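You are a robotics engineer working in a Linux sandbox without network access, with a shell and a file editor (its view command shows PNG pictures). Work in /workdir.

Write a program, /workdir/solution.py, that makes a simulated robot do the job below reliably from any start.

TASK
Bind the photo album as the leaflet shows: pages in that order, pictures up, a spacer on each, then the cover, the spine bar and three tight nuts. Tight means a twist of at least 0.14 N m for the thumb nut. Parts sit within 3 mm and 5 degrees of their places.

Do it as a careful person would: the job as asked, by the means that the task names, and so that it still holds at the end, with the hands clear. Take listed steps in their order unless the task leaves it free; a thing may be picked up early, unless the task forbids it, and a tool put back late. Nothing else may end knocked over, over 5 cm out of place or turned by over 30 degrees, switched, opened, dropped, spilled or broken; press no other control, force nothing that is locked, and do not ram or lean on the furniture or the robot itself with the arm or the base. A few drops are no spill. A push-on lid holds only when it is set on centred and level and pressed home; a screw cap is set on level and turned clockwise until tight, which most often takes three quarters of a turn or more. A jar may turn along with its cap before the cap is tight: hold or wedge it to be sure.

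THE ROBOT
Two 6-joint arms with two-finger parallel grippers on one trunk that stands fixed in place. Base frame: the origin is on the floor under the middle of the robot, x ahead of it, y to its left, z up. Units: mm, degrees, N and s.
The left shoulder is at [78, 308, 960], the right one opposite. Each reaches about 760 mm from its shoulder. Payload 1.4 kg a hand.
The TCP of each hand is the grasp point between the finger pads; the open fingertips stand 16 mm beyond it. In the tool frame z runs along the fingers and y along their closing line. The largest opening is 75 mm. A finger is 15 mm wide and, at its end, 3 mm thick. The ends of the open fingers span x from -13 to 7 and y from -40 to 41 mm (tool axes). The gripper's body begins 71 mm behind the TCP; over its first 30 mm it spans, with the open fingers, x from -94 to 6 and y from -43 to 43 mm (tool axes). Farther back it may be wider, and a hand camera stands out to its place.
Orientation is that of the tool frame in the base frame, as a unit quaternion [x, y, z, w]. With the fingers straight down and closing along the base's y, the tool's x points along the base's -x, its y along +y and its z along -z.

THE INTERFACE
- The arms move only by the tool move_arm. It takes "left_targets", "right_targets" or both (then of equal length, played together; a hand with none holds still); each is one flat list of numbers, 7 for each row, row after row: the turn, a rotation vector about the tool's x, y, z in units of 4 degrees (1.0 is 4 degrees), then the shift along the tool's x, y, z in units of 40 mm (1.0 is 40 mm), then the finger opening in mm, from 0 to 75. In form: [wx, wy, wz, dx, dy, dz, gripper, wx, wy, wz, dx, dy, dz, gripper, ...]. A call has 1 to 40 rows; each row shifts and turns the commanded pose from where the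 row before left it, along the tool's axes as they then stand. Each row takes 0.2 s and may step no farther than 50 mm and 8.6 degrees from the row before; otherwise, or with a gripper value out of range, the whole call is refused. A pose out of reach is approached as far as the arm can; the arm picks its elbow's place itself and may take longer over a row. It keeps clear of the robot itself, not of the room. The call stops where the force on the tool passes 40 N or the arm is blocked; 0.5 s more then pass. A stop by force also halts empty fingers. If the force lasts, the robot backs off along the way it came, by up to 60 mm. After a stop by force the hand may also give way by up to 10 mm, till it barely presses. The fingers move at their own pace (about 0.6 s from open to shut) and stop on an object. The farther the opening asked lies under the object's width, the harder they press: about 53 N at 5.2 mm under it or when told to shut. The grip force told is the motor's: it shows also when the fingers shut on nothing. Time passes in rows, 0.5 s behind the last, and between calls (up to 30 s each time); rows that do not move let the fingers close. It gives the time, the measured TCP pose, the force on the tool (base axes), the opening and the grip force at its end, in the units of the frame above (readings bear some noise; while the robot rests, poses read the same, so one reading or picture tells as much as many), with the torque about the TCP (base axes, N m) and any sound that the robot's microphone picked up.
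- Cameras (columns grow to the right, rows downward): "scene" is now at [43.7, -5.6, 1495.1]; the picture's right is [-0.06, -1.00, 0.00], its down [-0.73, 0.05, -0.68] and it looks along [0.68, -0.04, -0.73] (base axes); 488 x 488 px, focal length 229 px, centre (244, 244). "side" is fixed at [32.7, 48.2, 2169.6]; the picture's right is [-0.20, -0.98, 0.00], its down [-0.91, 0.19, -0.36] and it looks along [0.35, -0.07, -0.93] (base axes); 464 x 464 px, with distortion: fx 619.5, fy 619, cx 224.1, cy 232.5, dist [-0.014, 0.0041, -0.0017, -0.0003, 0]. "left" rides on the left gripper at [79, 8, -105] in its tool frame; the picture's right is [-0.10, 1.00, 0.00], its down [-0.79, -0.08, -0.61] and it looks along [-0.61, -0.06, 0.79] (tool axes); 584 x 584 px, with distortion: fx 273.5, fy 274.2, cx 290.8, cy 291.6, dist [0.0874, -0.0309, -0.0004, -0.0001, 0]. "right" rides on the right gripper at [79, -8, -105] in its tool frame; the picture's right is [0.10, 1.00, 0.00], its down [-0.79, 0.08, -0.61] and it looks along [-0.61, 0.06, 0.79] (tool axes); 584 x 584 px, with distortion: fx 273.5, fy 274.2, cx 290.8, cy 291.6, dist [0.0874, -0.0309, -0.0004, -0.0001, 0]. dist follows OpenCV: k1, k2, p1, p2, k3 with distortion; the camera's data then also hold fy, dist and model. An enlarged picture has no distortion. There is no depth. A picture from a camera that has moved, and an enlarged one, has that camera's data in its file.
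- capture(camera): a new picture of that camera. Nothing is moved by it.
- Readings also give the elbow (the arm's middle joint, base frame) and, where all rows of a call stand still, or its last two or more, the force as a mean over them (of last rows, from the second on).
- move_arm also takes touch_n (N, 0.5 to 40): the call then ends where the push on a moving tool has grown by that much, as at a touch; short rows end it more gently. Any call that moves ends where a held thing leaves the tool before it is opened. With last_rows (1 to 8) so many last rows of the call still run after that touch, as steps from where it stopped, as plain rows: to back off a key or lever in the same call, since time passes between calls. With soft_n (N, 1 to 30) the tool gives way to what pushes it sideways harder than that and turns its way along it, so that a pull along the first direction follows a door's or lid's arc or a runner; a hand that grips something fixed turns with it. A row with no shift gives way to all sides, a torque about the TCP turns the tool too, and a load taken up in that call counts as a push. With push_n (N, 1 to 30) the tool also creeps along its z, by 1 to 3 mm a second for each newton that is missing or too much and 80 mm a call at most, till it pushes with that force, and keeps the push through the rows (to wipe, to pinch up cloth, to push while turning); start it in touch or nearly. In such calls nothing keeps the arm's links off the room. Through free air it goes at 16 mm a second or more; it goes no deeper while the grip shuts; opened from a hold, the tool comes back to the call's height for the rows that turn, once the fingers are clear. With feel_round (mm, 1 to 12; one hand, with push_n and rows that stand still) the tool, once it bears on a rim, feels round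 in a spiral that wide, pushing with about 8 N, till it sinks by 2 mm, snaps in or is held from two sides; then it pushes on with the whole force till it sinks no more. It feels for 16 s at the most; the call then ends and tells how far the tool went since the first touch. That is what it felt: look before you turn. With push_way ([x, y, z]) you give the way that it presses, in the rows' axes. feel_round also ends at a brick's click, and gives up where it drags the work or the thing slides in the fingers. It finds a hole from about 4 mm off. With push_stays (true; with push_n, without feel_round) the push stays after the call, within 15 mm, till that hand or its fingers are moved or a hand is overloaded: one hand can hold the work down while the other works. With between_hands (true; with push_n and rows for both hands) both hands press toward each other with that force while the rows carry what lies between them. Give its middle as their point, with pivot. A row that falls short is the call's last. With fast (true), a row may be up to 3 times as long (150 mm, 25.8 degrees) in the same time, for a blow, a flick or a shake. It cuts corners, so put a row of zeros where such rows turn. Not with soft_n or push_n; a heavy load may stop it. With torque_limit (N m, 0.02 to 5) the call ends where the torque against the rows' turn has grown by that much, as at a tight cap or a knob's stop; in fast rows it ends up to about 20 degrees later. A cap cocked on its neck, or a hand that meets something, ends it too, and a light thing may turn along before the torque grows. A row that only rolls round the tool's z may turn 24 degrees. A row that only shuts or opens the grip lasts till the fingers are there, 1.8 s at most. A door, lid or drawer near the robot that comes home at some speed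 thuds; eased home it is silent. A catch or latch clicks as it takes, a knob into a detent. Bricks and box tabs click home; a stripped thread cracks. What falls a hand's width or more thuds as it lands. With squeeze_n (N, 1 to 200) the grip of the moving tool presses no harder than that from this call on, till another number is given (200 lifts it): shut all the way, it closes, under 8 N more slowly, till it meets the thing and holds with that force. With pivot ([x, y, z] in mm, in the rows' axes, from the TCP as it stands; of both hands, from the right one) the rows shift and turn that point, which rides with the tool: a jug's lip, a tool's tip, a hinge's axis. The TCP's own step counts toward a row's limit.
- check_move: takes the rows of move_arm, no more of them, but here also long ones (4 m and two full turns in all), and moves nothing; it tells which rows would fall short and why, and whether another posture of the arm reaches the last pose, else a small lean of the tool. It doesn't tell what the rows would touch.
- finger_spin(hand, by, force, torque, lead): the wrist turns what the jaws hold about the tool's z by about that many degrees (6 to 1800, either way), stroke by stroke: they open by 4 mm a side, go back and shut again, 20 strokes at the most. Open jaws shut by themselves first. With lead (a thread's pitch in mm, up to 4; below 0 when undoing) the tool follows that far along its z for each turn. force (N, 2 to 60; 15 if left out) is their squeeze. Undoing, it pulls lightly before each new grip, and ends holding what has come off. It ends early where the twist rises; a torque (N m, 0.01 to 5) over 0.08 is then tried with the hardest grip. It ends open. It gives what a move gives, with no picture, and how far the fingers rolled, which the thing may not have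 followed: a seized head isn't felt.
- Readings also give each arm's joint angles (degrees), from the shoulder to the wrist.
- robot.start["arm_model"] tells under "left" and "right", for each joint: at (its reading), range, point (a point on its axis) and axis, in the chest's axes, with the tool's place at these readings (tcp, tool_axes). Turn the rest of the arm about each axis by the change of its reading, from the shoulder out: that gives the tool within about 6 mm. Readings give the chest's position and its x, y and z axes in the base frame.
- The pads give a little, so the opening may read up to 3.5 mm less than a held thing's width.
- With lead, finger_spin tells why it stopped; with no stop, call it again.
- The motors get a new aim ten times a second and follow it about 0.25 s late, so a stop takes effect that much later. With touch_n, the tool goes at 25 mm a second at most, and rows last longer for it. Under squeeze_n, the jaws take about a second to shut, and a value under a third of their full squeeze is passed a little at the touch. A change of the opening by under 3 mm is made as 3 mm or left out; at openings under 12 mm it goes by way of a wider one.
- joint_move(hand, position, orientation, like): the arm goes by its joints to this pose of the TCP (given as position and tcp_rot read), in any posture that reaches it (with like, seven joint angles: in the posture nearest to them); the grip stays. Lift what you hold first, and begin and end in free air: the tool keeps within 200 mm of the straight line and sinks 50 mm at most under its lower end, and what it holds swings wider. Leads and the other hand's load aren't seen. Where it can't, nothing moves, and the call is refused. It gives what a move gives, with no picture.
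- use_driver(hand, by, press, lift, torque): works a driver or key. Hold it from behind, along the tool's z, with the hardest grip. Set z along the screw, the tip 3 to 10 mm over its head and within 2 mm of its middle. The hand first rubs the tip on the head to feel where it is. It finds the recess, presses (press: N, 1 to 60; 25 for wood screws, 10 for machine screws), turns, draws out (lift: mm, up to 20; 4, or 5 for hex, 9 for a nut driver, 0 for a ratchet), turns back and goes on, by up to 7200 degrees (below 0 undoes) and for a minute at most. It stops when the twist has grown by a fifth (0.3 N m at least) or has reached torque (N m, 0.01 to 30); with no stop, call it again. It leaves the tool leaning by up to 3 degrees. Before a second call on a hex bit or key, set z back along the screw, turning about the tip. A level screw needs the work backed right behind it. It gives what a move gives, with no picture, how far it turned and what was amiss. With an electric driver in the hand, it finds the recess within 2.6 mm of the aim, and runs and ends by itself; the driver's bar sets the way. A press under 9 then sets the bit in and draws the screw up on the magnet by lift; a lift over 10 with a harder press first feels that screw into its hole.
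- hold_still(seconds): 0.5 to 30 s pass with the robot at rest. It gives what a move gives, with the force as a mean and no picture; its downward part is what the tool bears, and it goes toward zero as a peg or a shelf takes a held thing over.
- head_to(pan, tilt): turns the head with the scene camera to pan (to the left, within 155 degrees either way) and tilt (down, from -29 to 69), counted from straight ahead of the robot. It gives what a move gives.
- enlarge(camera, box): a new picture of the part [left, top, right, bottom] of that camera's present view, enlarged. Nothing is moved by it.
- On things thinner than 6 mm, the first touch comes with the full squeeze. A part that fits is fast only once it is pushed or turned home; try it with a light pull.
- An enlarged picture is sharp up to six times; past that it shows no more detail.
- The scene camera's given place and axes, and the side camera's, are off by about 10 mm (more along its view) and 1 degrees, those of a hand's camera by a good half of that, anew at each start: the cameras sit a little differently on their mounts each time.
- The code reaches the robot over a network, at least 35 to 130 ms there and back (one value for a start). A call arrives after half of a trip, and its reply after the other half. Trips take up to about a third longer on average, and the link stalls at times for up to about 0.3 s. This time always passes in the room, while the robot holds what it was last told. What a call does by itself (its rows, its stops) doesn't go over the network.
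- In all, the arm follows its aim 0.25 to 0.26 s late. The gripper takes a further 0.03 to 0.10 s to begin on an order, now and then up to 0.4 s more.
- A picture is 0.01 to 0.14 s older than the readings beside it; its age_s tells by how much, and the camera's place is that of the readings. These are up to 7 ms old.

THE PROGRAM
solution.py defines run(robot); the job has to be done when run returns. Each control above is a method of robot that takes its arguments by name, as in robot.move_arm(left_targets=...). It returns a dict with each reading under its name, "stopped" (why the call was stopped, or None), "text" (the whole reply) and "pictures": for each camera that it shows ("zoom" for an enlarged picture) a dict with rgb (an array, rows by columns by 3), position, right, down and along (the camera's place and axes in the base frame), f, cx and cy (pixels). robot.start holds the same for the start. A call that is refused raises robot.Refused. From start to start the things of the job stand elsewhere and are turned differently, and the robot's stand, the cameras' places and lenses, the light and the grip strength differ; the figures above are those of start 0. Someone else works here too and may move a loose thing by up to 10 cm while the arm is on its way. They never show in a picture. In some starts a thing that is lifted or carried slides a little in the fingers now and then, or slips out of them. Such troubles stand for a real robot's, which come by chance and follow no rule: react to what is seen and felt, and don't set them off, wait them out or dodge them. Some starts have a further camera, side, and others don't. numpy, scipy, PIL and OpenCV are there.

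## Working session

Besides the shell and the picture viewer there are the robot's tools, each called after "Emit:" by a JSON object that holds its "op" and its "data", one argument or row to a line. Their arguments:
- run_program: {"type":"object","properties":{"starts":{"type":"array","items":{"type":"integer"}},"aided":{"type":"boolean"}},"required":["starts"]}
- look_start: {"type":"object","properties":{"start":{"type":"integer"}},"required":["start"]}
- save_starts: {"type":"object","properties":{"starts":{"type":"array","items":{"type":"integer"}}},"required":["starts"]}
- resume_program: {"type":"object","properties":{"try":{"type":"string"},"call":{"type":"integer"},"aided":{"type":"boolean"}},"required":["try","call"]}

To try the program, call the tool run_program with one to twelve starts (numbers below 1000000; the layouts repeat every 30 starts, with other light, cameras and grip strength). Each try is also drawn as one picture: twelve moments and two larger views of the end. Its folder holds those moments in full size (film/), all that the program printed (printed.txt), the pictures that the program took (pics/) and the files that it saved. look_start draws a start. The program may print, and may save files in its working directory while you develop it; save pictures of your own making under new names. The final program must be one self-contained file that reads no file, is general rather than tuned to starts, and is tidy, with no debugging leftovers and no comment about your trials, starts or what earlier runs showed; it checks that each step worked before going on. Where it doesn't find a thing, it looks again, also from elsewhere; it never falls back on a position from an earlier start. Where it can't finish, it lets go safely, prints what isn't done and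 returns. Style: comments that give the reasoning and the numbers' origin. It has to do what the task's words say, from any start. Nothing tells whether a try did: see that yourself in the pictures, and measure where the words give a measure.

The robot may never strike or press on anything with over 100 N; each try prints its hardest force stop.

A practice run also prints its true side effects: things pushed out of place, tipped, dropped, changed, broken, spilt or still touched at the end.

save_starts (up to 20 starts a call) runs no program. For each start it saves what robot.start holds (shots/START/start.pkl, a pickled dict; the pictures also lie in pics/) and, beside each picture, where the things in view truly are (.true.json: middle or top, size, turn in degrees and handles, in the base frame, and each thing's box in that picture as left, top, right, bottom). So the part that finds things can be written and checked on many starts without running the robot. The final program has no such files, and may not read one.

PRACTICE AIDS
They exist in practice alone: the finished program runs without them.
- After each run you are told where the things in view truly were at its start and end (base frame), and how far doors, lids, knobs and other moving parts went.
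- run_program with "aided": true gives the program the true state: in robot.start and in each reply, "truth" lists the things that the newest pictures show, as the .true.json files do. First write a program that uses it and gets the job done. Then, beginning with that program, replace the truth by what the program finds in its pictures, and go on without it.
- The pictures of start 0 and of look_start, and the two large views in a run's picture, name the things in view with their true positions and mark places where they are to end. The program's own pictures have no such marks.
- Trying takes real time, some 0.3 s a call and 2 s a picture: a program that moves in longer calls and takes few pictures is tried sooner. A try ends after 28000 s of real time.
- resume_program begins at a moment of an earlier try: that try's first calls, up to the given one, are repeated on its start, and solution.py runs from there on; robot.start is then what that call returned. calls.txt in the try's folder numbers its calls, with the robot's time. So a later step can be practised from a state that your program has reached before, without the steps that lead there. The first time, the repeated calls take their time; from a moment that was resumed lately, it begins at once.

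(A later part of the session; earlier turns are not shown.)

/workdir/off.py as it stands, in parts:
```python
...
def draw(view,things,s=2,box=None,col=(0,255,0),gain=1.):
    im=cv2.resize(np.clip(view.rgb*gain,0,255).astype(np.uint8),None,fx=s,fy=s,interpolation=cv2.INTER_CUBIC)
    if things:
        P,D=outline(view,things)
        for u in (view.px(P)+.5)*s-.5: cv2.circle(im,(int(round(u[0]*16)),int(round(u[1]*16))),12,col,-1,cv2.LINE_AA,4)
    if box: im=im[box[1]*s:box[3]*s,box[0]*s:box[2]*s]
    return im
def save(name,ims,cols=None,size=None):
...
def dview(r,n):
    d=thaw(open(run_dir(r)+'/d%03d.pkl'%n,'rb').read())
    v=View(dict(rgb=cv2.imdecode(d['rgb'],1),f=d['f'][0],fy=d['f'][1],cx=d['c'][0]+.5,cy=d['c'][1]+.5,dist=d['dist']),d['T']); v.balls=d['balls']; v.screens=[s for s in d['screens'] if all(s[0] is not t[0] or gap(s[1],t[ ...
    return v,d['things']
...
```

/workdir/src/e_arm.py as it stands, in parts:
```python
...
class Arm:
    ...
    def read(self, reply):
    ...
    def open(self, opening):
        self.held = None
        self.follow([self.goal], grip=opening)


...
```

```bash
cd /workdir; cat src/i_nuts.py; cat off.py t2.py sh.py st.py st2.py lg
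```

```text
# ---------------------------------------------------------------- the nuts
# No hand can stand upright over the posts, so it leans and goes round the nut, stroke by stroke.

def nut_grip(lean, roll=0, pad=(-1, 0, 12)):
    """The hand's pose on a nut, with the point `pad` between the fingers in the middle of its head."""
    return shift(z=10) @ leaning(lean) @ turn(z=roll) @ inv(shift(*pad))


# At this lean the fingers' far edge is upright and clears the other nuts; their tips stay 4 mm over the bar.
SCREWING = nut_grip(40, pad=(-0.5, 0, 13))
# With the camera on top, the fingertips reach under the album's fore-edge; a roll spares the wrist.
CARRYING = [SCREWING, nut_grip(20), nut_grip(0), nut_grip(0, 180), nut_grip(20, 180), nut_grip(30, 180),
            *(nut_grip(lean, roll, (3, 0, 14)) for lean in (30, 37) for roll in (180, 165, 195, 150, 210))]
ASTRIDE = 30.0      # the opening that leaves 5 mm on either side of a nut
PITCH = 1.0         # a nut meets the thread 4 mm under the post's tip and is home six turns later
TWIST = 0.2         # N m; 0.14 are asked for, and the rest allows for the joints' friction


class Reach(NamedTuple):
    """A way for a hand to a nut that stands on a level face."""
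    merit: float
    arm: Arm = None
    grip: np.ndarray = None
    angle: float = 0.0               # the hand's heading
    approach: np.ndarray = None      # from the nut to where the hand begins its straight way
    posture: np.ndarray = None       # the joint angles there


def best_reach(bench, arms, nut, place, grips):
    """The plainest way to a nut at a place that keeps within the arm's limits and off other things."""
    best = Reach(-99.0)
    rooms = {arm: bench.surroundings(arm, but=[nut]) for arm in arms}
    for grip, arm in itertools.product(grips, arms):
        hands = {angle: shift(*place) @ turn(z=angle) @ grip for angle in range(-165, 181, 15)}
        postures = {angle: arm.posture(hand) for angle, hand in hands.items()}
        for angle, q in sorted(postures.items(), key=lambda item: -arm.ease(item[1])):
            for approach in (45 * UP, rot((0, 0, angle)) @ (-45, 0, 10)):
                if min(arm.ease(q), AMPLE) <= best.merit:
                    break
                path = arm.trace([shift(*approach * s) @ hands[angle] for s in (0, 0.2, 0.45, 0.7, 1)], q)
                merit = path and min(AMPLE, *(min(arm.ease(q), 2 * rooms[arm](q, ASTRIDE) + 5) for q in path))
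                if path and merit > best.merit:
                    best = Reach(merit, arm, grip, angle, approach, path[-1])
        if best.merit >= AMPLE:
            break
    return best


def by_the_jig(nut):
    x, y, _ = nut.T[:3, 3]
    return -175 < x < 60 and abs(y) < 135


def see_nut(bench, arm, nut, spread, loose=False):
    """Measures a nut at the fingers in an enlarged picture."""
    if bench.locate([bench.look(arm, nut.middle, margin=25 if loose else 18)], [nut], spread, rounds=2, loose=loose) < 0.4:
        raise Trouble('a nut is not where it should be')


def pick_nut(bench, nut, reach):
    arm = reach.arm
    arm.grip = ASTRIDE
    bench.travel(arm, reach.posture)
    if by_the_jig(nut):
        bench.fix(arm, bench.look(arm, JIG.skin()))
    # The nut's heading means nothing, so it is counted as the hand's.
    nut.T = shift(*nut.T[:3, 3]) @ turn(z=reach.angle)
    see_nut(bench, arm, nut, doubt((0.3, 0.3, 0.01), (4, 4, 2)), loose=True)
    grasp(arm, nut, reach.grip, reach.approach, 20)
    bench.locate([bench.look(arm, nut.middle, margin=18)], [nut], doubt((1, 1, 0.01), 3), rounds=2)
    arm.take(nut)
    arm.line(shift(z=4) @ arm.hand, shift(*reach.approach) @ arm.hand, step=8)
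    log('nut lifted', arm.opening, inv(nut.in_hand)[:3, 3])  # dev


def relay(bench, nut, takers):
    """Puts a nut down where each of these arms can take it with the grip for screwing."""
    reach = best_reach(bench, bench.arms, nut, nut.T[:3, 3], CARRYING)
    if reach.merit < -3:
        raise Trouble('a nut is out of reach')
    others = np.array([other.middle for other in bench.loose_nuts if other is not nut]).reshape(-1, 3)
    places = [np.array([x, y, TABLE]) for x in range(-290, -189, 25) for y in range(-125, 176, 25)]
    middle = apply(reach.arm.base, (330, 0, 0))[:2]      # both arms reach best straight before the robot
    best, goal = Reach(-99.0), None
    for place in sorted(places, key=lambda place: np.linalg.norm(place[:2] - middle)):
        if best.merit < AMPLE and (np.linalg.norm(others - place, axis=1) > 55).all():
            down = best_reach(bench, [reach.arm], nut, place, [reach.grip])
            merit = min(down.merit + 4 * (reach.grip is not SCREWING), AMPLE)
            for arm in takers:
                merit = merit if merit <= best.merit else min(merit, best_reach(bench, [arm], nut, place, [SCREWING]).merit)
            if merit > best.merit:
                best, goal = down._replace(merit=merit), place
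    log('relay', nut.T[:3, 3], reach.arm.side, round(reach.merit, 1), reach.angle, [reach.grip is g for g in CARRYING].index(True), reach.approach, '->', goal, round(best.merit, 1), best.angle)  # dev
    if best.merit < -3:
        raise Trouble('there is no place to put a nut down')
    pick_nut(bench, nut, reach)
    arm, down = reach.arm, shift(*goal) @ turn(z=best.angle) @ inv(nut.in_hand)
    bench.travel(arm, shift(*best.approach) @ down)
    # The aim lies 2 mm deep, which on this soft arm is no more than a touch.
    arm.line(shift(z=5) @ down, shift(z=-2) @ down, step=6)
    arm.open(ASTRIDE)
    nut.T = shift(*goal)
    arm.line(shift(*best.approach) @ arm.hand, step=8)
    bench.park(arm)
    if bench.locate([bench.look(points=nut.middle, margin=30)], [nut], doubt(0.01, (3, 3, 0.1)), rounds=2) < 0.35:
        raise Trouble('a nut is not where it was put')


def clear_nuts(bench):
    """Finds the nuts, and moves those that stand by the jig out of the way of the hand and the pages."""
    seek_nuts(bench)
    for nut in filter(by_the_jig, bench.loose_nuts):
        relay(bench, nut, bench.arms)


def fetch_nut(bench, arm):
    """Picks up the loose nut that an arm reaches best; one that it reaches badly is first brought nearer."""
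    reach, nut = max(((best_reach(bench, [arm], nut, nut.T[:3, 3], [SCREWING]), nut) for nut in bench.loose_nuts),
                     key=lambda item: item[0].merit)
    log('fetch nut', arm.side, nut.T[:3, 3], round(reach.merit, 1), reach.angle)  # dev
    if reach.merit < 5:
        relay(bench, nut, [arm])
        reach = best_reach(bench, [arm], nut, nut.T[:3, 3], [SCREWING])
    pick_nut(bench, nut, reach)


def best_sweep(bench, post, nut):
    """The arm that can turn a nut on this post farthest, with its first and last heading."""
    sweeps = []
    for arm in bench.arms:
        room = bench.surroundings(arm, but=[nut])

        def fits(angle):
            low, high = (arm.posture(shift(*post + z * UP) @ turn(z=angle) @ SCREWING) for z in (bench.height, TIP + 10))
            return min(arm.ease(low), arm.ease(high)) > 5 and room(low, ASTRIDE) > 0

        for good, angles in itertools.groupby(range(130, -131, -5), fits):
            sweeps += [(arm, list(angles))] if good else []
    log('sweeps', [(a.side, s[0], s[-1]) for a, s in sweeps])  # dev
    arm, angles = max(sweeps, key=lambda sweep: len(sweep[1]), default=(None, []))
    if len(angles) < 6:
        raise Trouble('no arm reaches over a post')
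    spare = max(angles[0] - angles[-1] - 140, 0) / 2
    return arm, angles[0] - spare, angles[-1] + spare


def fix_on_posts(bench, arm):
    """Tells the hand's place by the posts' ends; from half way through a sweep its camera sees all three."""
    view = bench.look(arm, np.vstack([POSTS + 35 * UP, POSTS + 60 * UP]), margin=15)
    if not bench.fix(arm, view, slack=doubt(0.15, 1.5)):
        raise Trouble(f'the {arm.side} camera does not make out the posts')


def put_on(bench, arm, post, angle):
    """Sets the held nut on a post, where it sinks by 4 mm before the threads meet."""
    nut = arm.held

    def over(height, ahead=0.0, twist=0.0):
        return shift(*post + (TIP + height) * UP) @ turn(z=angle) @ shift(x=ahead) @ turn(z=twist) @ inv(nut.in_hand)

    def measure_nut(loose=False):
        fix_on_posts(bench, arm)
        see_nut(bench, arm, nut, doubt((1, 1, 0.01), 1.5), loose)
        log('  nut at', rot((0, 0, -angle)) @ (nut.T[:3, 3] - post), rotvec(rot((0, 0, -angle)) @ nut.T[:3, :3]))  # dev

    bench.travel(arm, over(22))
    measure_nut(loose=True)
    # The fingers centre the nut crosswise; what is in doubt is its place along the camera's view.
    for ahead in (0, 0, 1, -1, 2, -2):
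        for height in (12, 7):
            arm.rebase()
            arm.line(over(height, ahead), step=20)
        measure_nut()
        for height in (2.5, -5):
            arm.rebase()
            arm.line(over(height, ahead), step=20)
        log('peck', ahead, rot((0, 0, -angle)) @ (nut.T[:3, 3] - post), arm.force)  # dev
        # A twist back and forth under a light push lets the nut slide down the chamfer.
        arm.line(over(-7, ahead, 7), over(-8, ahead), step=20)
        measure_nut()
        if nut.T[2, 3] < TIP - 2.5 and np.linalg.norm(nut.T[:2, 3] - post[:2]) < 2.5:
            return
        arm.line(shift(z=14) @ arm.hand, step=7)
    raise Trouble('a nut does not go on its post')


def come_to(bench, arm, nut, angle):
    """Brings the open fingers down round a nut that is on its post."""
    arm.grip, nut.T = ASTRIDE, shift(*nut.T[:3, 3]) @ turn(z=angle)
    bench.travel(arm, shift(z=30) @ nut.T @ SCREWING)
    fix_on_posts(bench, arm)
    see_nut(bench, arm, nut, doubt(0.01, (1, 1, 2)))
    arm.line(nut.T @ SCREWING, step=8)


def go_round(arm, base, angle, **options):
    """Carries the hand to a heading, round the upright axis of a nut whose base is at this point."""
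    grip = inv(arm.held.in_hand) if arm.held else SCREWING
    start = heading(arm.hand @ inv(grip))
    angles = np.linspace(start, angle, int(abs(angle - start) / 7.8) + 2)[1:]
    return arm.line(*(shift(*base) @ turn(z=a) @ grip for a in angles), step=40, spin=7.9, **options)


def take_hold(bench, arm, nut, angle, look):
    """Swings the open fingers back to a heading and grips the nut on its post anew."""
    go_round(arm, nut.T[:3, 3], angle)
    nut.T = shift(*nut.T[:3, 3]) @ turn(z=angle)
    for attempt in range(3):
        if look or attempt:
            see_nut(bench, arm, nut, doubt(0.01, (1, 1, 1.5)))
        arm.home_in(nut.T @ SCREWING, within=1.0, tries=2)
        log('  hold', offset(nut.T @ SCREWING, arm.hand)[3:])  # dev
        # The pads slip at about 0.007 N m for each newton: gently while the nut should run free, then firmly.
        arm.shut(20 if nut.turns < 5.2 else 45 if nut.turns < 7 else 200)
        if arm.grips(nut):
            return arm.take(nut)
        log('  MISGRIP', arm.opening)  # dev
        arm.open(ASTRIDE)
    raise Trouble('a nut cannot be gripped on its post')


def screw_down(bench, arm, nut, first, last):
    """Turns a nut clockwise, stroke by stroke, until it has twice withstood the twist and is seen to be home."""
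    stops = 0
    for stroke in range(int(10 * 360 / (first - last))):
        if not arm.held:
            take_hold(bench, arm, nut, first, look=stroke % 4 == 1)
        base, begin = nut.T[:3, 3].copy(), heading(nut.T)
        # The hand bears down a little, so that the thread takes and the album isn't lifted.
        stops = stops + 1 if go_round(arm, base - 2 * UP, last, torque_limit=TWIST) else 0
        turns = (begin - heading(nut.T)) / 360
        nut.turns += turns
        log('stroke', stroke, 'stops', stops, 'turned', round(turns * 360), round(nut.turns, 2), base, arm.force, arm.torque, arm.opening, arm.reply[arm.side + '_grip_force'])  # dev
        arm.open(ASTRIDE)
        nut.T = shift(*base - turns * PITCH * UP)
        if stops >= 2:
            go_round(arm, nut.T[:3, 3], (first + last) / 2)
            fix_on_posts(bench, arm)
            see_nut(bench, arm, nut, doubt(0.01, 1.5))
            log('  nut at', nut.T[:3, 3])  # dev
            if nut.T[2, 3] < bench.height + 0.5:
                return
    raise Trouble('a nut does not get tight')


def fasten(bench, k, again):
    """Screws a nut tight on the post with the number k; one that is there already is tightened."""
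    post, nut = POSTS[k], bench.mounted.get(k)
    arm, first, last = best_sweep(bench, post, nut)
    middle = (first + last) / 2
    log('fasten', k, arm.side, first, last)  # dev
    if nut and again:
        nut.T = shift(*post + (bench.height + max(5 - nut.turns * PITCH, -1)) * UP)
        if bench.locate([bench.look(points=nut.middle, margin=30)], [nut], doubt(0.01, (1, 1, 2)), rounds=2) < SEEN:
            del bench.mounted[k]
    if k in bench.mounted:
        come_to(bench, arm, nut, middle)
    else:
        bench.marks[k] = Part('post', POST_END, shift(*post + bench.height * UP))
        if again or not bench.loose_nuts:
            seek_nuts(bench)
        fetch_nut(bench, arm)
        put_on(bench, arm, post, middle)
        nut = bench.mounted[k] = arm.held
    bench.marks.pop(k, None)
    screw_down(bench, arm, nut, first, last)
    # A tight nut has pressed the stack together by about 1 mm.
    bench.marks[k], nut.T = nut, shift(*post + (bench.height - 1) * UP)
    arm.line(shift(z=30) @ arm.hand, step=8)
    bench.park(arm)

import json, sys, pickle, itertools, time, numpy as np, cv2
from scipy.spatial.transform import Rotation
from scipy.optimize import least_squares
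from scipy import ndimage
from typing import NamedTuple
from PIL import Image, ImageDraw
import os
log=print
def dump(*a,**k): pass
for _f in sorted(os.listdir('/workdir/src')):
    if _f[1]=='_' and _f[0] in 'abcdefghij': exec(compile(open('/workdir/src/'+_f).read(),_f,'exec'))
np.set_printoptions(precision=2, suppress=True, linewidth=200)
TABLE_TOP=ROOM
def campose(p): return pose(Rotation.from_matrix(np.c_[p['right'], p['down'], p['along']]).as_matrix(), p['position'])
def load(f,W=np.eye(4)):
    p=json.load(open(f+'.json')); p['rgb']=np.array(Image.open(f+'.png').convert('RGB')); return View(p,W@campose(p))
def recview(d,W=np.eye(4)):
    return View(dict(rgb=d['rgb'],f=d['f'],fy=d['fy'],cx=d['c'][0],cy=d['c'][1],dist=d['dist']),W@d['T'])
def draw(view,things,s=2,box=None,col=(0,255,0),gain=1.):
    im=cv2.resize(np.clip(view.rgb*gain,0,255).astype(np.uint8),None,fx=s,fy=s,interpolation=cv2.INTER_CUBIC)
    if things:
        P,D=outline(view,things)
        for u in (view.px(P)+.5)*s-.5: cv2.circle(im,(int(round(u[0]*16)),int(round(u[1]*16))),12,col,-1,cv2.LINE_AA,4)
    if box: im=im[box[1]*s:box[3]*s,box[0]*s:box[2]*s]
    return im
def save(name,ims,cols=None,size=None):
    if not isinstance(ims,list): ims=[ims]
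    if size: ims=[cv2.resize(i,None,fx=size/max(i.shape[:2]),fy=size/max(i.shape[:2]),interpolation=cv2.INTER_AREA) for i in ims]
    cols=cols or len(ims); h=max(i.shape[0] for i in ims); w=max(i.shape[1] for i in ims)
    W=np.zeros((h*-(-len(ims)//cols),w*cols,3),np.uint8)
    for k,i in enumerate(ims):
        if i.ndim==2: i=np.dstack([i]*3)
        W[k//cols*h:k//cols*h+i.shape[0],k%cols*w:k%cols*w+i.shape[1]]=i
    Image.fromarray(W).save('/workdir/v/'+name+'.png')
_s=open('/workdir/src/dev.py').read()
import io,base64,glob
exec(_s[_s.index('class Proxy'):_s.index('def checkpoint')])
def run_dir(r): return sorted(glob.glob('/workdir/runs/%s*'%r))[0]
def dview(r,n):
    d=thaw(open(run_dir(r)+'/d%03d.pkl'%n,'rb').read())
    v=View(dict(rgb=cv2.imdecode(d['rgb'],1),f=d['f'][0],fy=d['f'][1],cx=d['c'][0]+.5,cy=d['c'][1]+.5,dist=d['dist']),d['T']); v.balls=d['balls']; v.screens=[s for s in d['screens'] if all(s[0] is not t[0] or gap(s[1],t[1])[0]>12 for t in d['things'])]
    return v,d['things']
def state(r,tag): return thaw(open(run_dir(r)+'/cp_%s.pkl'%tag,'rb').read())[2]
def culprit(bench,arm,q,but=()):
    B=arm.balls(q); out=[]
    for p in (*bench.fixtures.values(),*bench.parts):
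        if p is arm.held or p in but: continue
        for sp in p.shape.boxes:
            P=apply(inv(p.T),B[:,:3]); o=np.maximum(sp[:,0]-P,P-sp[:,1]); d=np.linalg.norm(np.maximum(o,0),axis=1)+np.minimum(o.max(1),0)-B[:,3]
            out.append((round(d.min(),1),p.name,int(d.argmin())-len(B),B[d.argmin()].round()))
    return sorted(out,key=lambda t:t[0])[:3]
exec(open('/workdir/off.py').read())
bench, order = state('033_start36','ready')
B={a.side:a.base.copy() for a in bench.arms}
bench.fixtures['room']=bench.fixtures.pop('table')
STATIONS=[(420,-90),(420,-40),(420,10),(420,60),(470,-40),(470,10),(470,60),(470,110),(520,-40),(520,10),(520,60),(520,110)]
def station(X,y0):
    for a in bench.arms: a.base=shift(470-X,10-y0,0)@B[a.side]; a.q=a.goal=a.parked=aside(30)
    bench.fixtures['trunk'].T=bench.left.base
def full_stack(n=14):
    h=0; bench.stack=[]
    for p in order[:n]: p.T=shift(z=h); h+=p.thickness; bench.stack.append(p)
"""sh.py RUN size cols n1 n2 ... : overlays of dumped views -> v/m.png ; negative n = without overlay"""
exec(open('/workdir/off.py').read())
ims=[]
for n in map(int,sys.argv[4:]):
    v,th=dview(sys.argv[1],abs(n)); im=draw(v,th if n>0 else [],2,gain=min(2.2,215/np.percentile(v.rgb,99)))
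    cv2.putText(im,str(abs(n)),(8,40),0,1.3,(255,255,0),3); ims.append(im)
save('m',ims,int(sys.argv[3]),int(sys.argv[2]))
import sys,glob,re
for d in sorted(glob.glob('/workdir/runs/%s*'%sys.argv[1])):
    out=[];cur=None
    for l in open(d+'/log.txt'):
        if l.startswith('=== PART'): cur=dict(n=l.split()[3][:2],it=[],pl='',low=''); out.append(cur)
        elif cur is not None:
            if l.startswith('   in '):
                k=int(l.split()[1])
                if k==0: cur['it'].append(0)
                cur['it'][-1]=k
            elif l.startswith('placed'): cur['pl']='%.2f'%float(l.split()[-1])
            elif l.startswith('low '): cur['low']=l.split()[1]
    print(d[-7:],' '.join('%s%s/%s/%s'%(c['n'],','.join(map(str,c['it'])),c['low'],c['pl'][1:]) for c in out))
import sys,glob,re,collections,numpy as np
np.set_printoptions(precision=2,suppress=True,linewidth=200)
G=collections.defaultdict(list)
num=lambda s:[float(x) for x in re.findall(r'-?\d+\.?\d*(?:e-?\d+)?',s)]
for d in sorted(glob.glob('/workdir/runs/%s*'%sys.argv[1])):
    name=None
    for l in open(d+'/log.txt'):
        if l.startswith('=== PART'): name=l.split()[3]; n=0; nf=0; after=False
        elif l.startswith('=== NUT'): name=None
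        elif name:
            if l.startswith('placed'): after=True
            elif l.startswith('  locate'):
                b=re.findall(r'\[(.*?)\]',l); q=num(b[0]); x=num(b[1])
                key=(name,'seated' if after else 'loc%d'%min(n,7)); n+=1
                G[key].append((q[0],q[-1],*x))
            elif l.startswith('  fix'):
                b=re.findall(r'\[(.*?)\]',l); q=float(l.split()[2]); G[(name,'fix%d'%min(nf,2))].append((q,q,*num(b[0]))); nf+=1
            elif l.startswith('shut'): G[(name,'shut')].append((float(l.split()[1]),float(l.split()[2]),0,0,0,0,0,0))
for k,v in sorted(G.items()):
    v=np.array(v); print('%-7s%-7s'%k,len(v),'q min',v[:,:2].min(0),'med',np.median(v[:,:2],0),'max|x|',abs(v[:,2:]).max(0),'rms',np.sqrt((v[:,2:]**2).mean(0)))
#!/bin/bash
# lg [run-prefix] : log without dump lines
d=$(ls -d /workdir/runs/$1* | tail -1); echo $d; awk '/^    # /{printf " #%s",$2; next}{printf "\n%s",$0}END{print ""}' $d/log.txt
```

```bash
cd /workdir; for d in runs/034*; do echo "== $d $(grep -c . $d/log.txt) $(tail -1 $d/log.txt | cut -c1-100)"; grep -n "Trouble:" $d/log.txt | cut -c1-140; cat $d/printed.txt | tail -3 | cut -c1-200; done
```

```text
== runs/034_start60 1139 DONE call 1397 real 5277
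756:<run_path>.Trouble: the right arm was stopped
846:<run_path>.Trouble: the nut has slipped from the right hand
Trying again: the right arm was stopped.
Trying again: the nut has slipped from the right hand.
The album is bound.
== runs/034_start63 89 CHECKPOINT ready call 45 real 97
== runs/034_start64 1004 DONE call 818 real 2990
119:<run_path>.Trouble: the right arm finds no free way
151:<run_path>.Trouble: the right arm finds no free way
183:<run_path>.Trouble: the right arm finds no free way
215:<run_path>.Trouble: the right arm finds no free way
906:<run_path>.Trouble: a nut is not where it should be
940:<run_path>.Trouble: a nut is not where it should be
974:<run_path>.Trouble: a nut is not where it should be
1009:<run_path>.Trouble: a nut is not where it should be
Trying again: a nut is not where it should be.
Trying again: a nut is not where it should be.
Giving up, as a nut is not where it should be. Not done: screwing on the middle nut, screwing on the left nut, checking the right nut, checking the middle nut, checking the left nut.
== runs/034_start68 1013 DONE call 1016 real 3724
112:<run_path>.Trouble: a nut is out of reach
137:<run_path>.Trouble: a nut is out of reach
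162:<run_path>.Trouble: a nut is out of reach
187:<run_path>.Trouble: a nut is out of reach
946:<run_path>.Trouble: a nut is out of reach
970:<run_path>.Trouble: a nut is out of reach
994:<run_path>.Trouble: a nut is out of reach
1018:<run_path>.Trouble: a nut is out of reach
Trying again: a nut is out of reach.
Trying again: a nut is out of reach.
Giving up, as a nut is out of reach. Not done: screwing on the left nut, checking the right nut, checking the middle nut, checking the left nut.
== runs/034_start69 1073 DONE call 951 real 2489
771:<run_path>.Trouble: the spine bar does not go on the posts
872:<run_path>.Trouble: the spine bar does not go on the posts
973:<run_path>.Trouble: the spine bar does not go on the posts
1074:<run_path>.Trouble: the spine bar does not go on the posts
Trying again: the spine bar does not go on the posts.
Trying again: the spine bar does not go on the posts.
Giving up, as the spine bar does not go on the posts. Not done: spine bar (14 of 14 parts), screwing on the right nut, screwing on the middle nut, screwing on the left nut, checking the right nut, che
== runs/034_start71 933 DONE call 863 real 2199
673:<run_path>.Trouble: the spacer does not go on the posts
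806:<run_path>.Trouble: the left camera does not make out the posts
848:<run_path>.Trouble: the left camera does not make out the posts
903:<run_path>.Trouble: the nut has slipped from the left hand
935:<run_path>.Trouble: only 2 of the three nuts can be found
Trying again: the left camera does not make out the posts.
Trying again: the nut has slipped from the left hand.
Giving up, as only 2 of the three nuts can be found. Not done: screwing on the right nut, screwing on the middle nut, screwing on the left nut, checking the right nut, checking the middle nut, checkin
== runs/034_start75 432 DONE call 302 real 957
122:<run_path>.Trouble: a nut is out of reach
155:<run_path>.Trouble: a nut is out of reach
188:<run_path>.Trouble: a nut is out of reach
221:<run_path>.Trouble: a nut is out of reach
374:<run_path>.Trouble: the spacer has slipped from the left hand
395:<run_path>.Trouble: the spacer cannot be found where a hand could take it
416:<run_path>.Trouble: the spacer cannot be found where a hand could take it
437:<run_path>.Trouble: the spacer cannot be found where a hand could take it
Trying again: the spacer cannot be found where a hand could take it.
Trying again: the spacer cannot be found where a hand could take it.
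Giving up, as the spacer cannot be found where a hand could take it. Not done: spacer (4 of 14 parts), page (5 of 14 parts), spacer (6 of 14 parts), page (7 of 14 parts), spacer (8 of 14 parts), page 
== runs/034_start76 1023 DONE call 1187 real 4076
670:<run_path>.Trouble: the left camera does not make out the posts
707:<run_path>.Trouble: the left camera does not make out the posts
Trying again: the left camera does not make out the posts.
Trying again: the left camera does not make out the posts.
The album is bound.
== runs/034_start77 1106 DONE call 1392 real 5344
733:<run_path>.Trouble: the nut has slipped from the right hand
791:<run_path>.Trouble: the right arm was stopped
Trying again: the nut has slipped from the right hand.
Trying again: the right arm was stopped.
The album is bound.
== runs/034_start80 1053 DONE call 1364 real 5026
662:<run_path>.Trouble: a nut is not where it should be
Trying again: a nut is not where it should be.
The album is bound.
== runs/034_start83 1038 DONE call 1079 real 3708
700:<run_path>.Trouble: the left camera does not make out the posts
737:<run_path>.Trouble: the left camera does not make out the posts
935:<run_path>.Trouble: a nut is not where it should be
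971:<run_path>.Trouble: a nut is not where it should be
1006:<run_path>.Trouble: a nut is not where it should be
1041:<run_path>.Trouble: a nut is not where it should be
Trying again: a nut is not where it should be.
Trying again: a nut is not where it should be.
Giving up, as a nut is not where it should be. Not done: screwing on the left nut, checking the right nut, checking the middle nut, checking the left nut.
== runs/034_start88 1046 DONE call 1075 real 4050
112:<run_path>.Trouble: a nut is out of reach
137:<run_path>.Trouble: a nut is out of reach
162:<run_path>.Trouble: a nut is out of reach
187:<run_path>.Trouble: a nut is out of reach
759:<run_path>.Trouble: the left camera does not make out the posts
980:<run_path>.Trouble: a nut is out of reach
1004:<run_path>.Trouble: a nut is out of reach
1028:<run_path>.Trouble: a nut is out of reach
1052:<run_path>.Trouble: a nut is out of reach
Trying again: a nut is out of reach.
Trying again: a nut is out of reach.
Giving up, as a nut is out of reach. Not done: screwing on the left nut, checking the right nut, checking the middle nut, checking the left nut.
```

```bash
cd /workdir; ./lg 034_start68 | sed -n 50,110p | cut -c1-220; ./lg 034_start64 | sed -n 50,110p | cut -c1-220
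```

```text
  locate nut [0.48] [ 0.    0.    0.    0.45 -0.48 -0.  ] [0.01 0.01 0.01 0.26 0.24 0.1 ] #44
  locate nut [0.6] [-0.    0.    0.    0.17  0.93  0.  ] [0.01 0.01 0.01 0.21 0.22 0.1 ] #45
  fix left 0.59 [ 0.06 -0.18 -0.06  0.03  0.37  0.9 ] [0.14 0.14 0.13 0.41 0.27 0.29] #46
nuts [(array([-100.,    8.]), np.float64(0.55))]
  locate nut [0.6] [ 0.   -0.   -0.    1.8  -0.61  0.01] [0.01 0.01 0.01 0.25 0.12 0.1 ] #47
NUTS [array([-197.55,  299.52,  -40.  ]), array([-245.83,  240.93,  -40.  ]), array([-98.2 ,   7.39, -39.99])]
TROUBLE Traceback (most recent call last):
  File "solution.py", line 1824, in persist
    return step(attempt > 0)
  File "solution.py", line 1841, in <lambda>
    persist(bench, lambda again: clear_nuts(bench))
                                 ~~~~~~~~~~^^^^^^^
  File "solution.py", line 1613, in clear_nuts
    relay(bench, nut, bench.arms)
    ~~~~~^^^^^^^^^^^^^^^^^^^^^^^^
  File "solution.py", line 1580, in relay
    raise Trouble('a nut is out of reach')
<run_path>.Trouble: a nut is out of reach
 #48
nuts [(array([-198.,  300.]), np.float64(0.61)), (array([-246.,  240.]), np.float64(0.61))]
  locate nut [0.46] [ 0.    0.    0.    0.51 -0.41 -0.  ] [0.01 0.01 0.01 0.27 0.25 0.1 ] #49
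  locate nut [0.61] [-0.    0.    0.    0.16  0.92  0.  ] [0.01 0.01 0.01 0.21 0.23 0.1 ] #50
  fix left 0.6 [ 0.04 -0.08 -0.01  0.29  0.29  0.29] [0.13 0.13 0.13 0.39 0.26 0.28] #51
nuts [(array([-100.,    8.]), np.float64(0.56))]
  locate nut [0.58] [ 0.   -0.   -0.    2.22 -0.73  0.01] [0.01 0.01 0.01 0.25 0.12 0.1 ] #52
NUTS [array([-197.49,  299.59,  -40.  ]), array([-245.84,  240.92,  -40.  ]), array([-97.78,   7.27, -39.99])]
TROUBLE Traceback (most recent call last):
  File "solution.py", line 1824, in persist
    return step(attempt > 0)
  File "solution.py", line 1841, in <lambda>
    persist(bench, lambda again: clear_nuts(bench))
                                 ~~~~~~~~~~^^^^^^^
  File "solution.py", line 1613, in clear_nuts
    relay(bench, nut, bench.arms)
    ~~~~~^^^^^^^^^^^^^^^^^^^^^^^^
  File "solution.py", line 1580, in relay
    raise Trouble('a nut is out of reach')
<run_path>.Trouble: a nut is out of reach
 #53
nuts [(array([-198.,  300.]), np.float64(0.62)), (array([-246.,  240.]), np.float64(0.61))]
  locate nut [0.47] [-0.    0.    0.    0.66 -0.36 -0.  ] [0.01 0.01 0.01 0.26 0.25 0.1 ] #54
  locate nut [0.62] [-0.    0.    0.    0.28  0.83  0.  ] [0.01 0.01 0.01 0.21 0.21 0.1 ] #55
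  fix left 0.6 [ 0.04 -0.05 -0.02  0.17  0.19  0.14] [0.13 0.13 0.12 0.38 0.26 0.27] #56
nuts [(array([-100.,    8.]), np.float64(0.56))]
  locate nut [0.59] [ 0.   -0.    0.    1.78 -0.48  0.01] [0.01 0.01 0.01 0.24 0.12 0.1 ] #57
NUTS [array([-197.34,  299.64,  -40.  ]), array([-245.72,  240.83,  -40.  ]), array([-98.22,   7.52, -39.99])]
TROUBLE Traceback (most recent call last):
  File "solution.py", line 1824, in persist
    return step(attempt > 0)
  File "solution.py", line 1841, in <lambda>
    persist(bench, lambda again: clear_nuts(bench))
                                 ~~~~~~~~~~^^^^^^^
  File "solution.py", line 1613, in clear_nuts
    relay(bench, nut, bench.arms)
    ~~~~~^^^^^^^^^^^^^^^^^^^^^^^^
  File "solution.py", line 1580, in relay
    raise Trouble('a nut is out of reach')
<run_path>.Trouble: a nut is out of reach
 #58
nuts [(array([-198.,  300.]), np.float64(0.61)), (array([-246.,  240.]), np.float64(0.61))]
  locate nut [0.5] [ 0.    0.    0.    0.57 -0.4  -0.  ] [0.01 0.01 0.01 0.26 0.24 0.1 ] #59
  locate nut [0.57] [ 0.   -0.    0.   -0.17 -0.3  -0.  ] [0.01 0.01 0.01 0.29 0.26 0.1 ] #44
  locate nut [0.58] [-0.    0.   -0.    0.58  0.44 -0.  ] [0.01 0.01 0.01 0.23 0.24 0.1 ] #45
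  locate nut [0.63] [-0.    0.   -0.    3.46  1.34  0.  ] [0.01 0.01 0.01 0.32 0.29 0.1 ] #46
NUTS [array([-188.17,  -58.3 ,  -40.  ]), array([-245.42,  392.44,  -40.  ]), array([-124.54,   13.34,  -40.  ])]
relay [-124.54   13.34  -40.  ] right 6.1 -30 7 [-38.97  22.5   10.  ] -> [-190.   50.  -40.] 8.0 -60
TROUBLE Traceback (most recent call last):
  File "solution.py", line 1824, in persist
    return step(attempt > 0)
  File "solution.py", line 1841, in <lambda>
    persist(bench, lambda again: clear_nuts(bench))
                                 ~~~~~~~~~~^^^^^^^
  File "solution.py", line 1613, in clear_nuts
    relay(bench, nut, bench.arms)
    ~~~~~^^^^^^^^^^^^^^^^^^^^^^^^
  File "solution.py", line 1596, in relay
    pick_nut(bench, nut, reach)
    ~~~~~~~~^^^^^^^^^^^^^^^^^^^
  File "solution.py", line 1563, in pick_nut
    bench.travel(arm, reach.posture)
    ~~~~~~~~~~~~^^^^^^^^^^^^^^^^^^^^
  File "solution.py", line 999, in travel
    arm.follow(self.route(arm, goal))
               ~~~~~~~~~~^^^^^^^^^^^
  File "solution.py", line 992, in route
    raise Trouble(f'the {arm.side} arm finds no free way')
<run_path>.Trouble: the right arm finds no free way
 #47
nuts [(array([-188.,  -58.]), np.float64(0.54)), (array([-246.,  390.]), np.float64(0.49)), (array([-128.,   12.]), np.float64(0.25))]
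  locate nut [0.56] [ 0.   -0.    0.   -0.13 -0.27 -0.  ] [0.01 0.01 0.01 0.28 0.26 0.1 ] #48
  locate nut [0.57] [ 0.    0.   -0.    0.72  2.06  0.  ] [0.01 0.01 0.01 0.23 0.26 0.1 ] #49
  locate nut [0.64] [-0.    0.   -0.    3.45  1.33  0.  ] [0.01 0.01 0.01 0.32 0.27 0.1 ] #50
NUTS [array([-188.13,  -58.27,  -40.  ]), array([-245.28,  392.06,  -40.  ]), array([-124.55,   13.33,  -40.  ])]
relay [-124.55   13.33  -40.  ] right 6.1 -30 7 [-38.97  22.5   10.  ] -> [-190.   50.  -40.] 8.0 -60
TROUBLE Traceback (most recent call last):
  File "solution.py", line 1824, in persist
    return step(attempt > 0)
  File "solution.py", line 1841, in <lambda>
    persist(bench, lambda again: clear_nuts(bench))
                                 ~~~~~~~~~~^^^^^^^
  File "solution.py", line 1613, in clear_nuts
    relay(bench, nut, bench.arms)
    ~~~~~^^^^^^^^^^^^^^^^^^^^^^^^
  File "solution.py", line 1596, in relay
    pick_nut(bench, nut, reach)
    ~~~~~~~~^^^^^^^^^^^^^^^^^^^
  File "solution.py", line 1563, in pick_nut
    bench.travel(arm, reach.posture)
    ~~~~~~~~~~~~^^^^^^^^^^^^^^^^^^^^
  File "solution.py", line 999, in travel
    arm.follow(self.route(arm, goal))
               ~~~~~~~~~~^^^^^^^^^^^
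  File "solution.py", line 992, in route
    raise Trouble(f'the {arm.side} arm finds no free way')
<run_path>.Trouble: the right arm finds no free way
 #51
nuts [(array([-188.,  -58.]), np.float64(0.54)), (array([-246.,  390.]), np.float64(0.49)), (array([-128.,   14.]), np.float64(0.27))]
  locate nut [0.57] [ 0.   -0.   -0.   -0.14 -0.24 -0.  ] [0.01 0.01 0.01 0.28 0.26 0.1 ] #52
  locate nut [0.56] [ 0.    0.   -0.    0.75  1.99  0.  ] [0.01 0.01 0.01 0.23 0.26 0.1 ] #53
  locate nut [0.69] [-0.    0.   -0.    3.51 -0.61  0.  ] [0.01 0.01 0.01 0.3  0.25 0.1 ] #54
NUTS [array([-188.14,  -58.24,  -40.  ]), array([-245.25,  391.99,  -40.  ]), array([-124.49,   13.39,  -40.  ])]
relay [-124.49   13.39  -40.  ] right 6.0 -30 7 [-38.97  22.5   10.  ] -> [-190.   50.  -40.] 8.0 -60
```

```bash
cd /workdir; rm -f v/m.png; python - <<'E'
exec(open('/workdir/off.py').read())
ims=[]
for r,n in (('034_start68',46),('034_start68',-47),('034_start75',-47),('034_start75',-48),('034_start88',-46),('034_start88',-47)):
    v,th=dview(r,abs(n)); im=draw(v,th if n>0 else [],2,gain=min(2.2,215/np.percentile(v.rgb,99))); ims.append(im)
save('m',ims,3,600)
E
./lg 034_start75 | sed -n 50,62p | cut -c1-220
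```

```text
nuts [(array([-226.,  130.]), np.float64(0.61)), (array([-196.,  340.]), np.float64(0.58)), (array([48., 40.]), np.float64(0.2))]
  locate nut [0.52] [ 0.   -0.    0.    0.25 -0.98 -0.  ] [0.01 0.01 0.01 0.21 0.21 0.1 ] #45
  locate nut [0.48] [-0.    0.   -0.    0.08 -0.63 -0.  ] [0.01 0.01 0.01 0.25 0.23 0.1 ] #46
  locate nut [0.22] [-0.   -0.   -0.   -2.23  0.02 -0.  ] [0.01 0.01 0.01 0.65 0.65 0.1 ] #47
  fix left 0.61 [ 0.07 -0.16 -0.02  0.36  1.1   0.71] [0.14 0.16 0.13 0.49 0.24 0.33] #48
nuts []
  fix right 0.56 [-0.07 -0.01 -0.03  0.11 -1.06  0.87] [0.14 0.16 0.13 0.44 0.24 0.33] #49
nuts []
  fix left 0.66 [ 0.18  0.12 -0.01 -0.97  0.32 -0.65] [0.11 0.15 0.13 0.46 0.46 0.57] #50
nuts [(array([42., 40.]), np.float64(0.45))]
  locate nut [0.54] [ 0.    0.   -0.   -3.71 -0.08 -0.  ] [0.01 0.01 0.01 0.13 0.18 0.1 ] #51
NUTS [array([-225.75,  129.02,  -40.  ]), array([-195.92,  339.37,  -40.  ]), array([ 38.29,  39.92, -40.  ])]
TROUBLE Traceback (most recent call last):
```

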